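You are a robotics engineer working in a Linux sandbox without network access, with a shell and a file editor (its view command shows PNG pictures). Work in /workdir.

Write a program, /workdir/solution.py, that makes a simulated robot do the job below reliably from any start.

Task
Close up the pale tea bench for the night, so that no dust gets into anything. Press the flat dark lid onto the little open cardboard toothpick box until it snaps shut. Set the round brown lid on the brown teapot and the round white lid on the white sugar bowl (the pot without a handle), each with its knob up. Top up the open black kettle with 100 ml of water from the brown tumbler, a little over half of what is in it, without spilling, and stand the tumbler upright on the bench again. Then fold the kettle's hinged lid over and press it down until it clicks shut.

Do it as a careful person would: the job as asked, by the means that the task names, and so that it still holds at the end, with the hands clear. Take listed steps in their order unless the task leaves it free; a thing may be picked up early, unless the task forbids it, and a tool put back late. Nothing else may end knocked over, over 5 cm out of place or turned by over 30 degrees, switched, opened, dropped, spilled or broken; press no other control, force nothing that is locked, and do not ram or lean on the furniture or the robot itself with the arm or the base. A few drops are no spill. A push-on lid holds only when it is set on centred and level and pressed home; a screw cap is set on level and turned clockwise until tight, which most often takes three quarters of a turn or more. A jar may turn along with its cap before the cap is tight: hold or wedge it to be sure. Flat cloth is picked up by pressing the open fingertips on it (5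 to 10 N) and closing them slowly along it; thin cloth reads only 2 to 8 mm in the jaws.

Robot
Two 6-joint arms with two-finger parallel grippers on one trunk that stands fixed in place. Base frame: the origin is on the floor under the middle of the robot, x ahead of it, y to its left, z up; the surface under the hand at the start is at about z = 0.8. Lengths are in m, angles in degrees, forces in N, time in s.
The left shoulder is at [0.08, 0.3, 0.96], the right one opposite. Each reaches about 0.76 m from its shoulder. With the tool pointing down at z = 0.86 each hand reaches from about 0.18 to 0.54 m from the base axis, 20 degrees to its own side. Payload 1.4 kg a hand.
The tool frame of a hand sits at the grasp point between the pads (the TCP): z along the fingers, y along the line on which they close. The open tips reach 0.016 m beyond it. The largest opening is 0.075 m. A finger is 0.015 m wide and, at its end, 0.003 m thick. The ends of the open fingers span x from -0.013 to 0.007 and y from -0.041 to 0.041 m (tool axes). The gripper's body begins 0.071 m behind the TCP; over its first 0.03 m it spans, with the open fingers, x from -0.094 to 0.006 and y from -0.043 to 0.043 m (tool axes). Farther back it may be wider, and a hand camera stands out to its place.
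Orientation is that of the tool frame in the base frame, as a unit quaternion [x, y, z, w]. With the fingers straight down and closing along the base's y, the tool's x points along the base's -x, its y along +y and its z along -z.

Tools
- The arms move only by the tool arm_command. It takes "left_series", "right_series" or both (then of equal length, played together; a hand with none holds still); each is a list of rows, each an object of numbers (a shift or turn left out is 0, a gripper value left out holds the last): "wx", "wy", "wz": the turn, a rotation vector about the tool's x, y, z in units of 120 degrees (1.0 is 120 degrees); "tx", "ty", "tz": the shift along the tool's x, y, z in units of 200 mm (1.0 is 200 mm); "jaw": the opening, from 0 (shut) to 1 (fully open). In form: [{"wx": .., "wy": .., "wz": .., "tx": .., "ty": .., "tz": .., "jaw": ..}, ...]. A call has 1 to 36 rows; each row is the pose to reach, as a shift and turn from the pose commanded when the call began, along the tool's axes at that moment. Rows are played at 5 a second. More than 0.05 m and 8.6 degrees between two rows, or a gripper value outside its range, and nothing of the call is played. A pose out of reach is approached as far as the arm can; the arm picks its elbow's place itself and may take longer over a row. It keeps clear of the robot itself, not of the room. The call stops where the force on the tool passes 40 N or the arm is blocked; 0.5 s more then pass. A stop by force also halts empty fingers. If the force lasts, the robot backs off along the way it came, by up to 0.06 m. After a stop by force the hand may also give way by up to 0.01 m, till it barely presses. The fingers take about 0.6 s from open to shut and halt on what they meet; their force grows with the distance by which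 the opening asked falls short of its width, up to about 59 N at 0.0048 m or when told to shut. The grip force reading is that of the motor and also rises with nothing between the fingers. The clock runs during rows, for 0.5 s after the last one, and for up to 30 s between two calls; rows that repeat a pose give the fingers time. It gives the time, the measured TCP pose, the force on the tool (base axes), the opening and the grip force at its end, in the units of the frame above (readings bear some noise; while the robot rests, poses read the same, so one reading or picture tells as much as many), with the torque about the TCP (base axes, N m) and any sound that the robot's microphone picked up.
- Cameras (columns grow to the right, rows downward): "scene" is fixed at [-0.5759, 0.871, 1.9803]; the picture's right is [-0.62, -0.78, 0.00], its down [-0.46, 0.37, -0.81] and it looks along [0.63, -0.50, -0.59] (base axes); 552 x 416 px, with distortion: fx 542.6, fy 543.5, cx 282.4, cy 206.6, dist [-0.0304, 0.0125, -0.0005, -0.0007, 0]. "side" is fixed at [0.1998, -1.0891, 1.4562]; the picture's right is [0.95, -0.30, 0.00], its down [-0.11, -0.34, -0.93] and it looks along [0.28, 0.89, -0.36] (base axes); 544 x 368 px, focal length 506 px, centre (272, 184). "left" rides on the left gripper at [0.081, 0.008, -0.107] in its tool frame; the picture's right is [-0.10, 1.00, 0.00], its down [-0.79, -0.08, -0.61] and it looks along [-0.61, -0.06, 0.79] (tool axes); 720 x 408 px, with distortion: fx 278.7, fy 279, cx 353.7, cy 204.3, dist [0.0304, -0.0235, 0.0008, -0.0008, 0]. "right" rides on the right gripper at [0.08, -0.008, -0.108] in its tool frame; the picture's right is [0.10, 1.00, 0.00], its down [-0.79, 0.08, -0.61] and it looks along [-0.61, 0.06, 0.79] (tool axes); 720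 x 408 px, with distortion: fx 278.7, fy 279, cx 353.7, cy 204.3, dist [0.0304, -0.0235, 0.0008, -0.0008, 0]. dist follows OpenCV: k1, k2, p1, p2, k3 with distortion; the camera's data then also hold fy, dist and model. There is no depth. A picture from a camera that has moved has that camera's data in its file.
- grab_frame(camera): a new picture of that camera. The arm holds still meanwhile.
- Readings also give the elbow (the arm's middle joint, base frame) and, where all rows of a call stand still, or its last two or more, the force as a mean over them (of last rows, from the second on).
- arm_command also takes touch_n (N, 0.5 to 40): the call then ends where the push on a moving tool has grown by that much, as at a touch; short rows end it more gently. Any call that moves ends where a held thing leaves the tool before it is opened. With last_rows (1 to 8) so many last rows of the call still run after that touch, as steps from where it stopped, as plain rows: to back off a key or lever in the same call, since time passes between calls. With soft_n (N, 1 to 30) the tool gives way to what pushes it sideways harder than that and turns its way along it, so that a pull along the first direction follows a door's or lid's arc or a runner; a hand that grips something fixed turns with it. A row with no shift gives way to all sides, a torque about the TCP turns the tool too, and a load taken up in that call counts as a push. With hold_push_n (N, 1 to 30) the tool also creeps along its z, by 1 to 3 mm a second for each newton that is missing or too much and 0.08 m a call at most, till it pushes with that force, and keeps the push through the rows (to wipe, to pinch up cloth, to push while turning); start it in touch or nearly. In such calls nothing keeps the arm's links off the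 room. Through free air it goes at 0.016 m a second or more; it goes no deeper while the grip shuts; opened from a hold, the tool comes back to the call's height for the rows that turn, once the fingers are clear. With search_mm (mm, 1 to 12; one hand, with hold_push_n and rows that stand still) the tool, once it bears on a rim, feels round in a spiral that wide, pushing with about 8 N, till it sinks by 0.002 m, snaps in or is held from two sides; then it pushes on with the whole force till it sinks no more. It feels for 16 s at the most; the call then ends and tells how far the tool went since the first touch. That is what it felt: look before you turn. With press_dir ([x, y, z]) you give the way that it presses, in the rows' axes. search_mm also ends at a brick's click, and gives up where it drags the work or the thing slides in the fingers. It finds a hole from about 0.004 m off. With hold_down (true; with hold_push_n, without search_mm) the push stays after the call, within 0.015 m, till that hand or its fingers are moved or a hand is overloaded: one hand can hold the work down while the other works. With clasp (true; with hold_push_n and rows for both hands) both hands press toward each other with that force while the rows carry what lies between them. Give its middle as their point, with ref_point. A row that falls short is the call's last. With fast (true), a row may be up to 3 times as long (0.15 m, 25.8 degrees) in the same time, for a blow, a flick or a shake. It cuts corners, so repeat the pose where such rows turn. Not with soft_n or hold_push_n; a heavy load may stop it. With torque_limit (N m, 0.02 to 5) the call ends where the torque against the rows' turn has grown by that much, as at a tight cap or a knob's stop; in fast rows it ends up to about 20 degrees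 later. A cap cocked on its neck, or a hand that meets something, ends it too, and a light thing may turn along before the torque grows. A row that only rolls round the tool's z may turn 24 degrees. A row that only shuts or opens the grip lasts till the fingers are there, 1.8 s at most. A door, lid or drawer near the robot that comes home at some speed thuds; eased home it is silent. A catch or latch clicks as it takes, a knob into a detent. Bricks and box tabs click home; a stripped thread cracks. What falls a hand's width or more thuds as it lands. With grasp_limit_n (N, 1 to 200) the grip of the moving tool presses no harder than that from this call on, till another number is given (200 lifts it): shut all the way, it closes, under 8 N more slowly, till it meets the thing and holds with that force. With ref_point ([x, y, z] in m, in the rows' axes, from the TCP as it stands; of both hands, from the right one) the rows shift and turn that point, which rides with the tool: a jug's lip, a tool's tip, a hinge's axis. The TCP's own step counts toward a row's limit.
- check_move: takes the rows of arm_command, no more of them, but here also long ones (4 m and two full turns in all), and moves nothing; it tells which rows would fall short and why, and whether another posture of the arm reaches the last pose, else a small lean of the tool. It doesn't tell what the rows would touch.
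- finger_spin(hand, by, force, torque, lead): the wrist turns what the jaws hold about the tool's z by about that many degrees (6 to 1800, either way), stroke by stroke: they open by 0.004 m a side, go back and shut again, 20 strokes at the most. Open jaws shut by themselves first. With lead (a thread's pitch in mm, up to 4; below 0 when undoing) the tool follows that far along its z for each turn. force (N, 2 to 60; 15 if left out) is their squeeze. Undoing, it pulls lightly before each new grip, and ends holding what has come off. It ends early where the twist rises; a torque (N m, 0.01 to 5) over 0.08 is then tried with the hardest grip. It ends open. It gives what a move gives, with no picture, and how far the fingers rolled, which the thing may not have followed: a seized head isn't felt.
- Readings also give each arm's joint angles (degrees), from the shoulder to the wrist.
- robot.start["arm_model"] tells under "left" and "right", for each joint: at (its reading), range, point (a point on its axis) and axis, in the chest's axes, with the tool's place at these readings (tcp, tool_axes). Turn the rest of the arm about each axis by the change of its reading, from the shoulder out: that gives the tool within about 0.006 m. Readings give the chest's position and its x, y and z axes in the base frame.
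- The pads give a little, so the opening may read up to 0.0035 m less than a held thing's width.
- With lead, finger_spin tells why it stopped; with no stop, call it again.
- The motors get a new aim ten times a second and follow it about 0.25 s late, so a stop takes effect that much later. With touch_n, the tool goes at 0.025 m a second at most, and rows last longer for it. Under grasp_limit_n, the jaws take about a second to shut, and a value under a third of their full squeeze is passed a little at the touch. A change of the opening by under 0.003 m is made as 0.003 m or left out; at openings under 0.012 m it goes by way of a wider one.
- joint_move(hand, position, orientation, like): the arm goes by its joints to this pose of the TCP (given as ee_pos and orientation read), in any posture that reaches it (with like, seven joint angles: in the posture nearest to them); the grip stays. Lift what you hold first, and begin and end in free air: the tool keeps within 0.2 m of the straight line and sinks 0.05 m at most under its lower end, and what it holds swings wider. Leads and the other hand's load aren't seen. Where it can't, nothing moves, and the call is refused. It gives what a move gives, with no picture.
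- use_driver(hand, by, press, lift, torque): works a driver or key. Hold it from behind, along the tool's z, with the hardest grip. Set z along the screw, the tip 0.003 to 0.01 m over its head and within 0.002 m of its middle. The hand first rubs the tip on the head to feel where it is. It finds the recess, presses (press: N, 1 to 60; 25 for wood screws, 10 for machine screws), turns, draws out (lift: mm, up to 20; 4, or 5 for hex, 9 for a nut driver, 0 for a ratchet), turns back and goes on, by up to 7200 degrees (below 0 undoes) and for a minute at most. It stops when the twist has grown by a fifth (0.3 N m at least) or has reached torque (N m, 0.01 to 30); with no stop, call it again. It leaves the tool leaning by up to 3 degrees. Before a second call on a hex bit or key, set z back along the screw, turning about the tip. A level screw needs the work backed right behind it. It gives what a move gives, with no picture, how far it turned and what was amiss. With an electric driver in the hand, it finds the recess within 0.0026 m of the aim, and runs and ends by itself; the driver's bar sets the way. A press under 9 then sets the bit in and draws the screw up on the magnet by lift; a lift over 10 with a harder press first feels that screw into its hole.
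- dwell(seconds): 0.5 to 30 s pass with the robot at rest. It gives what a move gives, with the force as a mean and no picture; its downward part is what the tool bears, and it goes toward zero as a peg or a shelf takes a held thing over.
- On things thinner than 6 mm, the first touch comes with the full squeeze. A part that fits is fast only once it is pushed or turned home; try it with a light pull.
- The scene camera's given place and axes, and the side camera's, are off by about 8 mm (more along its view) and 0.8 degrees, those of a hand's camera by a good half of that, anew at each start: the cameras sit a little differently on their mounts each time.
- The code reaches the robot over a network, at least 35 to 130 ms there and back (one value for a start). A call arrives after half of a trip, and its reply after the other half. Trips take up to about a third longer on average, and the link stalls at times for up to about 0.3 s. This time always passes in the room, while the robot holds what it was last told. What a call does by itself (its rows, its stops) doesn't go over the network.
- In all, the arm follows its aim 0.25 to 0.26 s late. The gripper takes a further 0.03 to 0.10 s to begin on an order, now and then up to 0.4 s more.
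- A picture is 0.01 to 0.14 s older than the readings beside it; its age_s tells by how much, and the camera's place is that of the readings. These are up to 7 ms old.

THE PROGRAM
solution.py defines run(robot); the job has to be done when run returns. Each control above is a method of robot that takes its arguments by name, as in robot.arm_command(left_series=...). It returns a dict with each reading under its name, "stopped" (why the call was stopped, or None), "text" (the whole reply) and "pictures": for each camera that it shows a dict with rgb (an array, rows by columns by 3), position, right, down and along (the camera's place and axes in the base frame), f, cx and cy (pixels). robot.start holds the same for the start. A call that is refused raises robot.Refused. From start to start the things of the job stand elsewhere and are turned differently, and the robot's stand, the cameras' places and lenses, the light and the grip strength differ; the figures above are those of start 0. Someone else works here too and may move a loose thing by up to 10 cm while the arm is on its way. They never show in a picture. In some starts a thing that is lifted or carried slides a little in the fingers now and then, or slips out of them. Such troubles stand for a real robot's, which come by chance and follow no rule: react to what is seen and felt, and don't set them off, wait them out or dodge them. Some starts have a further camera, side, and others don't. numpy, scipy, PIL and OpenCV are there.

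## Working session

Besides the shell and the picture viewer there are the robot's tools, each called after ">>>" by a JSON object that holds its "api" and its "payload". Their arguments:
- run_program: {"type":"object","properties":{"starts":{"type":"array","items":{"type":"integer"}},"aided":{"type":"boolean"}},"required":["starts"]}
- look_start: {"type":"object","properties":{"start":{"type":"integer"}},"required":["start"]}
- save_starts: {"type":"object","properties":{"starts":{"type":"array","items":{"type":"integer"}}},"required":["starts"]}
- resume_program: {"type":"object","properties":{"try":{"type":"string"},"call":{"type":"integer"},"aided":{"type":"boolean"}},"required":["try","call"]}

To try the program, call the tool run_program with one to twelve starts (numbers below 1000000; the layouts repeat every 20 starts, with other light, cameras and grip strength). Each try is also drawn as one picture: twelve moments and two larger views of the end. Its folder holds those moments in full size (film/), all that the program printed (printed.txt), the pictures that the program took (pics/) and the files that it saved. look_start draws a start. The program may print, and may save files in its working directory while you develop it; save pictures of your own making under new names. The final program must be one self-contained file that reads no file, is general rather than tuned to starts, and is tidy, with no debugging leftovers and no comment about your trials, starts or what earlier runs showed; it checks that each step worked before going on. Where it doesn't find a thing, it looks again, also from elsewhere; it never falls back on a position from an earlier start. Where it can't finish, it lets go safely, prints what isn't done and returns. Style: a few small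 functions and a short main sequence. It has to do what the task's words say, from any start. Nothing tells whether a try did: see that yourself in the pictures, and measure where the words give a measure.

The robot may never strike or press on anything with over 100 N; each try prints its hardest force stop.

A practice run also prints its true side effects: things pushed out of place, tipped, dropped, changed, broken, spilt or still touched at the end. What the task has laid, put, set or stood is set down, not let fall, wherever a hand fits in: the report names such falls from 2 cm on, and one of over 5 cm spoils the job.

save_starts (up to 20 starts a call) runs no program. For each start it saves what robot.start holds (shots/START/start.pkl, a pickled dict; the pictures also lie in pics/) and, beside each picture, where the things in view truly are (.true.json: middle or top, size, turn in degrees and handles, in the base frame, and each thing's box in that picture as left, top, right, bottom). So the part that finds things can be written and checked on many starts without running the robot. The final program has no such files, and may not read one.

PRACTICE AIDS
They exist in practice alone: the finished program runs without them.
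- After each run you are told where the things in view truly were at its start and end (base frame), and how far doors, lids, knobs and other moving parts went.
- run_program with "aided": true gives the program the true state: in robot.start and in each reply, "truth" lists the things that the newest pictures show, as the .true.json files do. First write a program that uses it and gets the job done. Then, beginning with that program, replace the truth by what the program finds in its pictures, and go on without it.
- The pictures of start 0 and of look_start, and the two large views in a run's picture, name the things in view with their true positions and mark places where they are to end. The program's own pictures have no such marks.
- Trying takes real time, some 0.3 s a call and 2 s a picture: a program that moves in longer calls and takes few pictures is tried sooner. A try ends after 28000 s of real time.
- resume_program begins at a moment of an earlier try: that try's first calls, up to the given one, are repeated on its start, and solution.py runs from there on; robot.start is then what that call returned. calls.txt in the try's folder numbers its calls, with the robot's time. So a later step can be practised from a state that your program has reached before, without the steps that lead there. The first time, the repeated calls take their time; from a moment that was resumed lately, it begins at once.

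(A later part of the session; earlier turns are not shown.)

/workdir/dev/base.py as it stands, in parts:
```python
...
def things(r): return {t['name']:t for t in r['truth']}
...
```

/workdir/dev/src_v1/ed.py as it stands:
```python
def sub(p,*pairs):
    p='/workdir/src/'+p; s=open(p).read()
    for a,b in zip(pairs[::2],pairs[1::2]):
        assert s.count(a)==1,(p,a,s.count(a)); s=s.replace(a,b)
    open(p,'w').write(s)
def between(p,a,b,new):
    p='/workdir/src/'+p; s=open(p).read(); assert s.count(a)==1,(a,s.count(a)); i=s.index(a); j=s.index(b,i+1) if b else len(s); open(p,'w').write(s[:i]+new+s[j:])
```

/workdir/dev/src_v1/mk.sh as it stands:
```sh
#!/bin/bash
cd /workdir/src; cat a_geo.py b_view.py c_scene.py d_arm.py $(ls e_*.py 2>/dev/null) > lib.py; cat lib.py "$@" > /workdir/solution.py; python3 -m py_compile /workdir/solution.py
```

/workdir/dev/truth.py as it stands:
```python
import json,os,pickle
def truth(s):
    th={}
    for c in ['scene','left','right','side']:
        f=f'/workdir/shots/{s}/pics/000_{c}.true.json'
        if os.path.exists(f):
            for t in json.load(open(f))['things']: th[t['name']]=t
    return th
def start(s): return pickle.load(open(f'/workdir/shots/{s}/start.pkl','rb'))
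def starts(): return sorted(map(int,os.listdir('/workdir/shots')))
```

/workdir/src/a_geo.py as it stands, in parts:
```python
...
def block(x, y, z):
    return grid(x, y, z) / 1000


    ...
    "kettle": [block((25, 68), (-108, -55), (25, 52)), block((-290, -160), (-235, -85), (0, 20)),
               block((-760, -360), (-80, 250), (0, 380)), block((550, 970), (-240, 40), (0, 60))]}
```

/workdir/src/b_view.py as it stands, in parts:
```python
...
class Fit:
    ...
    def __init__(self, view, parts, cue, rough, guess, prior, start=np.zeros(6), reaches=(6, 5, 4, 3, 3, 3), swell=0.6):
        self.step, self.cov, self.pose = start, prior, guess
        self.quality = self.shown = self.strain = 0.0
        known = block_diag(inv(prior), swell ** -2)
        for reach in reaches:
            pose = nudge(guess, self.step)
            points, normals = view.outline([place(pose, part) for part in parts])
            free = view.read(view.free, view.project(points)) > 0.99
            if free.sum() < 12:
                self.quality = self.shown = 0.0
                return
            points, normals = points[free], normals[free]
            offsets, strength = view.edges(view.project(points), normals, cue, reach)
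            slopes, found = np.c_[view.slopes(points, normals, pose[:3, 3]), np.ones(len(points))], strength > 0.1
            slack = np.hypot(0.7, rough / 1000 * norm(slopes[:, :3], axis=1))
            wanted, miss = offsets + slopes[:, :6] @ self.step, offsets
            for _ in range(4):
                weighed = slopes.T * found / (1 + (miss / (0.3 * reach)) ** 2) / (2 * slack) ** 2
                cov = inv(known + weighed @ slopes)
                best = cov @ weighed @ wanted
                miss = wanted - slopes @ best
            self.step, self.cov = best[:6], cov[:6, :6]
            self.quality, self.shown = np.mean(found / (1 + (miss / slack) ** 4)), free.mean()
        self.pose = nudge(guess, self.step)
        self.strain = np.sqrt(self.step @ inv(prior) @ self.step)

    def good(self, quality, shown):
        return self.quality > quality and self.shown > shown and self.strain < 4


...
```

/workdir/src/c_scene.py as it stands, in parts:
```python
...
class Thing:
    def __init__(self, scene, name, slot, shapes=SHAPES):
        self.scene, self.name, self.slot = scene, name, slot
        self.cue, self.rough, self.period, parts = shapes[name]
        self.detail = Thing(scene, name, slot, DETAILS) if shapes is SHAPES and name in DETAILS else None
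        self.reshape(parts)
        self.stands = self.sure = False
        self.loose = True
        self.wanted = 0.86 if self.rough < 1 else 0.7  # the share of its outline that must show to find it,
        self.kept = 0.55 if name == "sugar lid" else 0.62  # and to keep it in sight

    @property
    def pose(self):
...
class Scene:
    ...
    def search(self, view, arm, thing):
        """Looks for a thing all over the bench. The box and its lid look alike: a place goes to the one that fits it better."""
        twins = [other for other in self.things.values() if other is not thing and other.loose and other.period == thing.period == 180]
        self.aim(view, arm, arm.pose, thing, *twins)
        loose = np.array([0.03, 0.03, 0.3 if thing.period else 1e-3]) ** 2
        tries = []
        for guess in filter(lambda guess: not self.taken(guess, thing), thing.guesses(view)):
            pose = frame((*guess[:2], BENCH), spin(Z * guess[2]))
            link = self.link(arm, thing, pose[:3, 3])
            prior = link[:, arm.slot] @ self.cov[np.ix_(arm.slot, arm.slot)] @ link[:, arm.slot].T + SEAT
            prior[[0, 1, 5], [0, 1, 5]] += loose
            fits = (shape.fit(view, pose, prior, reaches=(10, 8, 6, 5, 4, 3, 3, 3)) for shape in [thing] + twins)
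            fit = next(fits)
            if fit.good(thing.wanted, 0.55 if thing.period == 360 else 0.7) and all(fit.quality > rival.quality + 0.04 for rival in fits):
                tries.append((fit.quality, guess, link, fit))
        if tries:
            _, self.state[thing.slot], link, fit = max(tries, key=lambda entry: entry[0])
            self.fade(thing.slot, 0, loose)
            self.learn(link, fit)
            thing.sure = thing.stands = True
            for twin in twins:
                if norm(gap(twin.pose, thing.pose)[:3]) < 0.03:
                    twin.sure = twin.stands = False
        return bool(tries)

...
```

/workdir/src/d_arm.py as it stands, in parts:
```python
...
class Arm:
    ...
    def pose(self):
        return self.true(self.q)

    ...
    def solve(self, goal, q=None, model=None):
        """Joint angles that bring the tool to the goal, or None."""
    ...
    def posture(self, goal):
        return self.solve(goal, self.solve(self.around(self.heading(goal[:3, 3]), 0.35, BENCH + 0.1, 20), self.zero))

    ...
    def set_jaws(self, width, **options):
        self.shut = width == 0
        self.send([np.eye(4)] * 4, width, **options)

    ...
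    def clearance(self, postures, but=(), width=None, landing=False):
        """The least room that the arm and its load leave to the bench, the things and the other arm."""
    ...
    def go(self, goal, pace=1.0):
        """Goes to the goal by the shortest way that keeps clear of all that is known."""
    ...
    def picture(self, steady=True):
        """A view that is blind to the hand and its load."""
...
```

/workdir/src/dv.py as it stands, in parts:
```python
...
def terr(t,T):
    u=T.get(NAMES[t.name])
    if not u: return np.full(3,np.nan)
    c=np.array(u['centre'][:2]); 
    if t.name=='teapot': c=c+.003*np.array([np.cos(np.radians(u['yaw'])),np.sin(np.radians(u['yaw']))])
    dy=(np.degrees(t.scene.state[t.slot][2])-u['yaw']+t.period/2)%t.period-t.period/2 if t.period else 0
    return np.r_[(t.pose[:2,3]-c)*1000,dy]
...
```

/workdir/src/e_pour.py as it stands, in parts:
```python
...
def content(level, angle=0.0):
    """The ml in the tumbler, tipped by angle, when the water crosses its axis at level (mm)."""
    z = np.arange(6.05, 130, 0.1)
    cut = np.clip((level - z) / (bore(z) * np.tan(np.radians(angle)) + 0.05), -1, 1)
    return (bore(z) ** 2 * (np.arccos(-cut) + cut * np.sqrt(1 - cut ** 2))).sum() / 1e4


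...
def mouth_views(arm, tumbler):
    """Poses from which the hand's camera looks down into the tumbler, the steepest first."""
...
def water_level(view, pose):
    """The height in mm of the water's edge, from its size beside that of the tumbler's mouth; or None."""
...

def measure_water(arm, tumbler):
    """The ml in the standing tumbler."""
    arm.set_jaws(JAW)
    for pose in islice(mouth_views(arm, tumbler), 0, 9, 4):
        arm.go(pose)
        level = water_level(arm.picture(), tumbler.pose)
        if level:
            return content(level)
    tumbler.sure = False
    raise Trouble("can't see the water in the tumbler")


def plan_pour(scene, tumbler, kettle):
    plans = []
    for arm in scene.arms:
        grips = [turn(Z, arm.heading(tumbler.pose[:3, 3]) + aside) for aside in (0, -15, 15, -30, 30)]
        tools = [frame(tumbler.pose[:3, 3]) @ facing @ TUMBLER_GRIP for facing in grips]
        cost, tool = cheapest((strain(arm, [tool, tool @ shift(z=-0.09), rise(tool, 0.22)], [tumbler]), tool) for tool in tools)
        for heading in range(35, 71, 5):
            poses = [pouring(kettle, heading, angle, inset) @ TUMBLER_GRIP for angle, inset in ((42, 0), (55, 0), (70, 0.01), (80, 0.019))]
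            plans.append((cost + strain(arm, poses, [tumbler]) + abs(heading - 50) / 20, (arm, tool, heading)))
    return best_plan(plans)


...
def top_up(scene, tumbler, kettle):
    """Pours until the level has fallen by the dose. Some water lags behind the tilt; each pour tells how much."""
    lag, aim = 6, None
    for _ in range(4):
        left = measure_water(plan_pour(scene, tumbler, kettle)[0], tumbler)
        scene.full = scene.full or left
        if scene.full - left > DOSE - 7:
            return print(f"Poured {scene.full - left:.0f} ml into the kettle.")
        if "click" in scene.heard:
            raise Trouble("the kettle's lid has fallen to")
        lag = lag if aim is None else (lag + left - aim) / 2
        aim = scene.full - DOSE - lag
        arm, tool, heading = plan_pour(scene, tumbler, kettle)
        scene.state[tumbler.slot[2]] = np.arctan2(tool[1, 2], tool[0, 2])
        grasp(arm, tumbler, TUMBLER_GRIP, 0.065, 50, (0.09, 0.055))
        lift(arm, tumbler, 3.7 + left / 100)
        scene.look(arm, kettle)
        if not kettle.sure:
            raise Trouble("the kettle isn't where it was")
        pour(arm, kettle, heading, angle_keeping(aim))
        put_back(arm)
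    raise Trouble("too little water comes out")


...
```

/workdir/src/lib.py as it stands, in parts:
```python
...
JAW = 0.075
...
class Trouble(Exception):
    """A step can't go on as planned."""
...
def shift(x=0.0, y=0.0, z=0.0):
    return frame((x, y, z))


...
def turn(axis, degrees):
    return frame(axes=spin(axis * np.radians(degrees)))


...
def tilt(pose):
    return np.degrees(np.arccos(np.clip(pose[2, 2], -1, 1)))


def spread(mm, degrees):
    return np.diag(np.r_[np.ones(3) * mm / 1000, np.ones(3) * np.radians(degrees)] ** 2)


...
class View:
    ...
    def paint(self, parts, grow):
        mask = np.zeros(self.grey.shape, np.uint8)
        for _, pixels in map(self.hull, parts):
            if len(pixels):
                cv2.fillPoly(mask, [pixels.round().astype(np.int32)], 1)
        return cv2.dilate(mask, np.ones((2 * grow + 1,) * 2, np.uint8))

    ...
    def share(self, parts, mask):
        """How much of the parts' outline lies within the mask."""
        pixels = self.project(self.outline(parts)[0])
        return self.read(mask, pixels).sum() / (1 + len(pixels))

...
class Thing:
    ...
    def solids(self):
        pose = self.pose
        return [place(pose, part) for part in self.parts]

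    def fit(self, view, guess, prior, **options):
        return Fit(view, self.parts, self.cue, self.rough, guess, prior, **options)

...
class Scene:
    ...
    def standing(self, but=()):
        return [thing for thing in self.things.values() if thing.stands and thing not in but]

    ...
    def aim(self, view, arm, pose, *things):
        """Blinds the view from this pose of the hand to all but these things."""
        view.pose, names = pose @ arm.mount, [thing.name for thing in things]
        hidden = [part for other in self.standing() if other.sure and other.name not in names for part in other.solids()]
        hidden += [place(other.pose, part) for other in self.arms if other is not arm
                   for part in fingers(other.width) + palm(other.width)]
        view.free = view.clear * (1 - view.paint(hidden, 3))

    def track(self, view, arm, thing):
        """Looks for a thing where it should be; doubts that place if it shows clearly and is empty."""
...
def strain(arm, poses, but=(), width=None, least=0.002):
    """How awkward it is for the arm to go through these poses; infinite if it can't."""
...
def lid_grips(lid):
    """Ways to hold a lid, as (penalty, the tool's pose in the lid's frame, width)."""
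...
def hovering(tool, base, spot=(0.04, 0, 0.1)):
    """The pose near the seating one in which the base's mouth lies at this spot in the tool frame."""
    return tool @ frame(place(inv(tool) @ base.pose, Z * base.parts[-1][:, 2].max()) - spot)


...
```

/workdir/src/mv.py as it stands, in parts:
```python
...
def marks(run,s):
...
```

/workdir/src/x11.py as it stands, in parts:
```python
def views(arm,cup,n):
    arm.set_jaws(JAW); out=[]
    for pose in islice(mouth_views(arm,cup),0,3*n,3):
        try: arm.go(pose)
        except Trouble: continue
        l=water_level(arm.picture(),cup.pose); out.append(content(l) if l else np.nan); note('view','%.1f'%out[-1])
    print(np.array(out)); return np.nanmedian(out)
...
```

```bash
cd /workdir/src; export OMP_NUM_THREADS=1; cat > /tmp/p.py <<'E'
from ed import *
between('e_pour.py','def measure_water(','def plan_pour','''def measure_water(arm, tumbler):
    """The ml in the standing tumbler, by the middle one of three views."""
    def level_from(pose):
        arm.go(pose)
        return water_level(arm.picture(), tumbler.pose)

    arm.set_jaws(JAW)
    levels = list(islice(filter(None, map(level_from, islice(mouth_views(arm, tumbler), 0, 15, 3))), 3))
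    if not levels:
        tumbler.sure = False
        raise Trouble("can't see the water in the tumbler")
    return content(np.median(levels))


''')
sub('e_pour.py','lag, aim = 6, None','lag, aim = 8, None')
E
PYTHONPATH=. python3 /tmp/p.py; ./mk.sh tap.py; cat > /tmp/v.py <<'E'
from mv import *
for n,sc,a,T in marks(32,12):
    if n==14: break
for t in sc.things.values(): print(t.name,t.stands,t.sure,terr(t,T))
lid,base=sc.things['box lid'],sc.things['box']
for arm in sc.arms:
    arm.q=arm.posture(arm.home)
for arm in sc.arms:
    for penalty,grip,width in lid_grips(lid):
        for angle in (0,180):
            g=turn(Z,angle)@grip
            c=strain(arm,[lid.pose@g,lid.pose@g@shift(z=-.06)],[lid],min(JAW,width+.024))
            r=[]
            for ang in(0,180):
                tool=base.pose@shift(z=.013)@turn(Z,ang)@g; h=hovering(tool,base)
                q=arm.posture(tool); q2=None if q is None else arm.solve(h,q)
                r.append((q is not None and np.degrees(q).round(), q2 is not None, q is not None and round(1000*arm.clearance([q],[lid,base],width+.015,True))))
            print(arm.side,width,'%.0f'%(180-tilt(g)),angle,'%.1f'%c,r)
print(np.degrees(arm.limits).T)
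E
PYTHONPATH=$PYTHONPATH:. python3 /tmp/v.py
```

```text
sugar lid True True [2.8 1.3 0. ]
teapot lid True True [4.  1.6 0. ]
box lid True False [ 273.7 -664.3    0.9]
box True True [2.1 0.1 1.2]
sugar bowl True True [3.2 3.1 0. ]
teapot True True [4.7 3.6 0. ]
tumbler True True [-1.2  1.3  0. ]
kettle True True [0.1 4.2 1. ]
left 0.037 15 0 inf [(array([ 25.,   4., 136.,  31., 101.,  51.]), True, 42), (False, False, False)]
left 0.037 15 180 inf [(False, False, False), (array([ 25.,   4., 136.,  31., 101.,  51.]), True, 42)]
left 0.037 28 0 inf [(array([ 33.,  -2., 144.,  24., 114.,  57.]), True, 43), (False, False, False)]
left 0.037 28 180 inf [(False, False, False), (array([ 33.,  -2., 144.,  24., 114.,  57.]), True, 43)]
left 0.037 40 0 inf [(array([ 42.,  -3., 149.,  17., 126.,  63.]), True, 38), (False, False, False)]
left 0.037 40 180 inf [(False, False, False), (array([ 42.,  -3., 149.,  17., 126.,  63.]), True, 38)]
left 0.062 15 0 inf [(False, False, False), (array([ 24.,   3., 137.,  29.,  80., -38.]), True, 66)]
left 0.062 15 180 inf [(array([ 24.,   3., 137.,  29.,  80., -38.]), True, 66), (False, False, False)]
left 0.062 28 0 inf [(False, False, False), (array([ 17.,  -4., 147.,  18.,  70., -42.]), True, 49)]
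left 0.062 28 180 inf [(array([ 17.,  -4., 147.,  18.,  70., -42.]), True, 49), (False, False, False)]
left 0.062 40 0 inf [(False, False, False), (array([ 10.,  -8., 155.,   8.,  58., -46.]), True, 38)]
left 0.062 40 180 inf [(array([ 10.,  -8., 155.,   8.,  58., -46.]), True, 38), (False, False, False)]
right 0.037 15 0 inf [(array([ 68.,  67.,  32.,  63., 101.,  40.]), False, 21), (False, False, False)]
right 0.037 15 180 inf [(False, False, False), (array([ 68.,  67.,  32.,  63., 101.,  40.]), False, 21)]
right 0.037 28 0 inf [(array([ 72.,  51.,  64.,  38., 111.,  41.]), True, 11), (False, False, False)]
right 0.037 28 180 inf [(False, False, False), (array([ 72.,  51.,  64.,  38., 111.,  41.]), True, 11)]
right 0.037 40 0 inf [(array([ 75.,  44.,  81.,  19., 120.,  40.]), True, 26), (False, False, False)]
right 0.037 40 180 inf [(False, False, False), (array([ 75.,  44.,  81.,  19., 120.,  40.]), True, 26)]
right 0.062 15 0 inf [(array([ 68.,  68.,  30.,  65.,  80., -48.]), False, -37), (False, False, False)]
right 0.062 15 180 inf [(False, False, False), (array([ 68.,  68.,  30.,  65.,  80., -48.]), False, -37)]
right 0.062 28 0 inf [(array([ 64.,  53.,  60.,  42.,  70., -49.]), True, 5), (False, False, False)]
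right 0.062 28 180 inf [(False, False, False), (array([ 64.,  53.,  60.,  42.,  70., -49.]), True, 5)]
right 0.062 40 0 inf [(array([ 61.,  46.,  76.,  25.,  59., -49.]), True, 10), (False, False, False)]
right 0.062 40 180 inf [(False, False, False), (array([ 61.,  46.,  76.,  25.,  59., -49.]), True, 10)]
[[-148.  -88.    2.  -88.    2. -118.]
 [ 173.  118.  175.   88.  178.  118.]]
```

```bash
cd /workdir/src; export OMP_NUM_THREADS=1; cat > /tmp/v.py <<'E'
from mv import *
for n,sc,a,T in marks(32,12):
    if n<=16: t=sc.things['box lid']; print(n,a.side,t.stands,t.sure,terr(t,T), np.degrees(a.q))
E
PYTHONPATH=$PYTHONPATH:. python3 /tmp/v.py; python3 mv.py 32 12 3 4 5 6 7 8 9 10
```

```text
3 left False False [-330. -280.  -90.] [ 39.9 -13.7 102.7  71.   90.   -0.2]
4 right False False [-330. -280.  -90.] [ 40.1 -13.8 103.   71.3  89.6   0.7]
5 left True True [ 286.9 -662.6    2.2] [23.6 -5.2 77.8 83.9 87.8 -1.4]
6 right True True [ 285.5 -663.1    2.1] [ 28.3 -11.7  81.8  78.2  92.1   3.2]
7 left True True [ 274.9 -663.     0.8] [ 20.6 -34.2 123.7  39.   88.4  -0.5]
8 right True True [ 273.8 -664.5    0.6] [ 27.3 -39.8 123.   38.   95.4   2. ]
9 left True False [ 271.8 -664.1    0.5] [ 38.9 -14.8 104.2  71.5  88.3  -0.6]
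10 right True False [ 272.2 -664.1    0.5] [ 46.1 -18.1 103.9  67.6  93.9   5. ]
11 left True False [ 273.4 -664.5    0.7] [ 38.6 -13.9 104.   71.5  88.1  -0.9]
12 right True False [ 273.3 -664.1    0.8] [ 46.  -17.6 104.2  67.   93.7   5.6]
13 left True False [ 273.8 -664.4    0.9] [ 39.  -14.1 104.3  71.3  88.4  -0.5]
14 right True False [ 273.7 -664.3    0.9] [ 46.6 -17.7 104.3  67.   93.9   6. ]
15 right True False [ 274.  -664.7    0.9] [ 46.1   8.5 112.2  37.2  91.2   0.1]
16 right True False [ 273.3 -664.3    0.9] [ 46.3  13.1 116.1  28.7  91.2   0.6]
```

View /workdir/view/a.png

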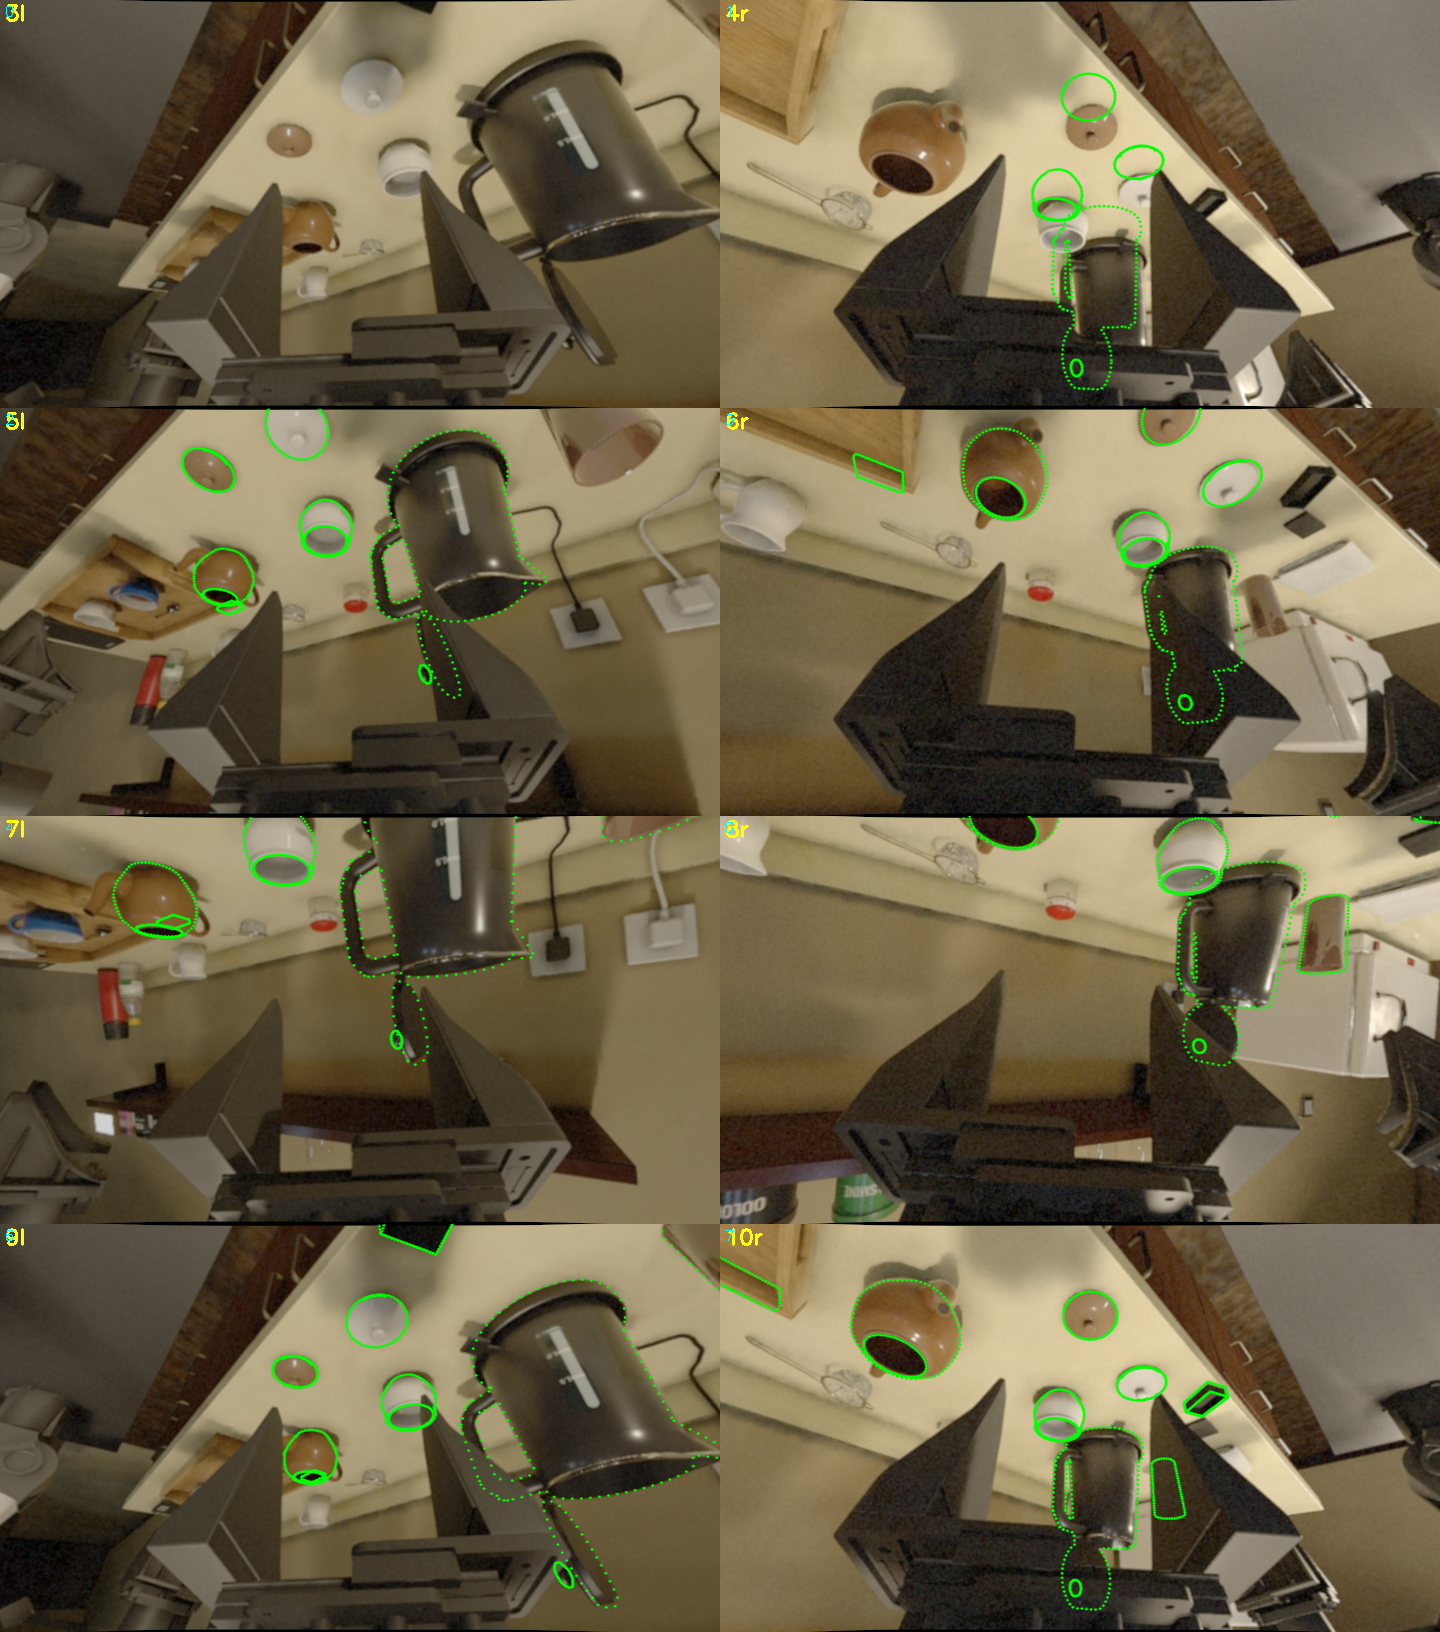

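```bash
cd /workdir/src; export OMP_NUM_THREADS=1; cat t1.py; cat > t51.py <<'E'
"interior colours of the things where they are well tracked"
from mv import *
R={}
def tint(v,t):
    m=v.paint(t.solids()[:1],0)*v.free>0
    m=cv2.erode(m.astype(np.uint8),np.ones((3,3)))>0
    if m.sum()<30: return None
    ring=(v.paint(t.solids()[:1],6)-v.paint(t.solids()[:1],2))*v.free>0
    g=np.median(v.grey[m])+v.dim
    return np.median(v.cues['red'][m])/g,np.median(v.cues['white'][m])/g,g/(np.median(v.grey[ring])+v.dim)
for run,s in [(31,s) for s in (7,8,9,10,11,13,14)]+[(32,s) for s in (12,15,16)]+[(35,17),(30,4),(30,5),(29,3),(26,2)]:
    for n,sc,a,T in marks(run,s):
        if n>11: break
        v=a.picture()
        if n<5: continue
        for t in sc.standing():
            sc.aim(v,a,a.pose,t); k=t.name+('' if norm(terr(t,T)[:2])<15 else ' FALSE')
            if v.share(t.solids(),v.free)>.8 and (sc.track(v,a,t) or 'FALSE' in k):
                x=tint(v,t)
                if x: R.setdefault(k,[]).append(x)
np.set_printoptions(precision=2)
for k,x in R.items(): print(k,len(x),*np.percentile(x,[0,5,50,95,100],axis=0).T)
E
python3 t51.py
```

```text
from dv import *
import truth
for s in map(int,sys.argv[1:]) if sys.argv[1:] else runstarts(6):
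    t0=time.time(); T0=truth.truth(s); o=[]
    for k,(sc,arm,T) in enumerate(replay(load(6,s))):
        sc.look(arm)
        o.append(''.join('-' if not t.stands else '?' if not t.sure else 'X' if norm(terr(t,T0)[:2])>35 or abs(terr(t,T0)[2])>10 else '.' for t in sc.things.values()))
    print(s,*o,round(time.time()-t0),'s',*[f'{terr(t,T0).round().astype(int)}' if t.stands else t.name+' MISSING' for t in sc.things.values()])
box lid 38 [0.01 0.02 0.09 0.2  0.24] [-0.25 -0.21 -0.12  0.04  0.05] [0.21 0.22 0.3  0.35 0.36]
box 51 [0.01 0.02 0.08 0.25 0.28] [-0.32 -0.24 -0.09 -0.02 -0.02] [0.13 0.16 0.22 0.31 0.33]
sugar bowl 38 [-0.12 -0.12 -0.09 -0.07 -0.06] [0.31 0.39 0.48 0.55 0.66] [0.76 0.78 1.01 1.21 1.24]
teapot 30 [0.95 0.97 1.09 1.18 1.21] [-1.13 -1.09 -0.99 -0.84 -0.73] [0.21 0.29 0.53 0.67 0.71]
tumbler 24 [0.25 0.27 0.44 0.47 0.47] [-0.39 -0.38 -0.33 -0.14 -0.07] [0.35 0.38 0.47 0.51 0.54]
kettle 22 [0.07 0.08 0.14 0.2  0.33] [-0.19 -0.16 -0.1  -0.01  0.03] [0.33 0.36 0.49 0.66 0.7 ]
sugar lid 37 [-0.14 -0.14 -0.12 -0.12 -0.11] [0.58 0.6  0.62 0.68 1.26] [0.92 0.99 1.13 1.32 1.63]
teapot lid 26 [0.55 0.56 0.62 0.72 0.74] [-0.54 -0.52 -0.42 -0.36 -0.34] [0.46 0.46 0.51 0.58 0.67]
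teapot FALSE 1 [1.39 1.39 1.39 1.39 1.39] [-0.85 -0.85 -0.85 -0.85 -0.85] [0.52 0.52 0.52 0.52 0.52]
box lid FALSE 6 [0.06 0.06 0.11 0.62 0.77] [-1.02 -0.85 -0.17 -0.09 -0.09] [0.17 0.17 0.26 0.61 0.73]
```

```bash
cd /workdir/src; export OMP_NUM_THREADS=1; cat > /tmp/p.py <<'E'
from ed import *
sub('b_view.py','self.quality = self.shown = self.strain = 0.0','self.quality = self.shown = self.strain = self.contrast = 0.0',
'self.quality, self.shown = np.mean(found / (1 + (miss / slack) ** 4)), free.mean()','self.quality, self.shown, self.contrast = np.mean(found / (1 + (miss / slack) ** 4)), free.mean(), np.median(strength)')
E
PYTHONPATH=. python3 /tmp/p.py; ./mk.sh tap.py; cat > t51.py <<'E'
"edge contrast of the things where they are tracked"
from mv import *
R={}
for run,s in [(31,s) for s in (7,8,9,10,11,12,13,14)]+[(32,s) for s in (12,15,16)]+[(35,17),(30,4),(30,5),(29,3),(26,2)]:
    for n,sc,a,T in marks(run,s):
        if n>11: break
        v=a.picture()
        if n<4: continue
        for t in sc.standing():
            sc.aim(v,a,a.pose,t); k=t.name+('' if norm(terr(t,T)[:2])<25 else ' FALSE')
            f=t.fit(v,t.pose,spread(10,2),reaches=(10,8,6,5,4,3,3,3))
            if f.good(t.wanted-.1,.7):
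                R.setdefault(k,[]).append(f.contrast)
                if 'FALSE' in k: print(run,s,n,k,terr(t,T),'%.2f %.2f'%(f.quality,f.contrast))
np.set_printoptions(precision=2)
for k,x in R.items(): print(k,len(x),np.percentile(x,[0,5,50,95,100],axis=0))
E
python3 t51.py
```

```text
31 12 4 box lid FALSE [ 277.9 -664.9    0.9] 0.77 0.34
31 12 11 box lid FALSE [ 262.  -671.7   -0.1] 0.88 0.37
32 12 6 box lid FALSE [ 285.5 -663.1    2.1] 0.77 0.35
32 12 10 box lid FALSE [ 272.2 -664.1    0.5] 0.86 0.38
30 4 7 box lid FALSE [ 72.5 -56.7 -42.9] 0.82 0.93
30 4 8 box lid FALSE [ 73.1 -57.1 -43. ] 0.77 0.93
30 4 9 box lid FALSE [ 72.7 -56.5 -43.1] 0.89 0.86
sugar lid 47 [0.31 0.37 0.53 0.73 0.88]
box 61 [0.57 0.62 0.81 1.07 1.14]
sugar bowl 61 [0.23 0.25 0.35 0.42 0.47]
teapot 40 [0.17 0.18 0.22 0.26 0.27]
tumbler 36 [0.47 0.48 0.58 0.68 0.7 ]
box lid 46 [0.55 0.59 0.72 0.83 0.97]
kettle 36 [0.51 0.53 0.66 0.79 0.82]
teapot lid 32 [0.22 0.22 0.26 0.3  0.32]
box lid FALSE 7 [0.34 0.35 0.38 0.93 0.93]
```

```bash
cd /workdir/src; export OMP_NUM_THREADS=1; cat > /tmp/p.py <<'E'
from ed import *
sub('c_scene.py','''            if fit.good(thing.wanted, 0.55 if thing.period == 360 else 0.7) and all(fit.quality > rival.quality + 0.04 for rival in fits):
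''','''            plain = fit.good(thing.wanted, 0.55 if thing.period == 360 else 0.7) and fit.contrast > thing.faintest
            if plain and all(fit.quality > rival.quality + 0.04 for rival in fits):
''','''# and to keep it in sight
''','''# and to keep it in sight
        self.faintest = 0.46 if self.period == 180 else 0  # the box and its lid are darker than any shade
''')
sub('a_geo.py','block((550, 970), (-240, 40), (0, 60))','block((550, 970), (-240, 300), (0, 60))')
E
PYTHONPATH=. python3 /tmp/p.py; ./mk.sh tap.py
```

```text
(no output)
```

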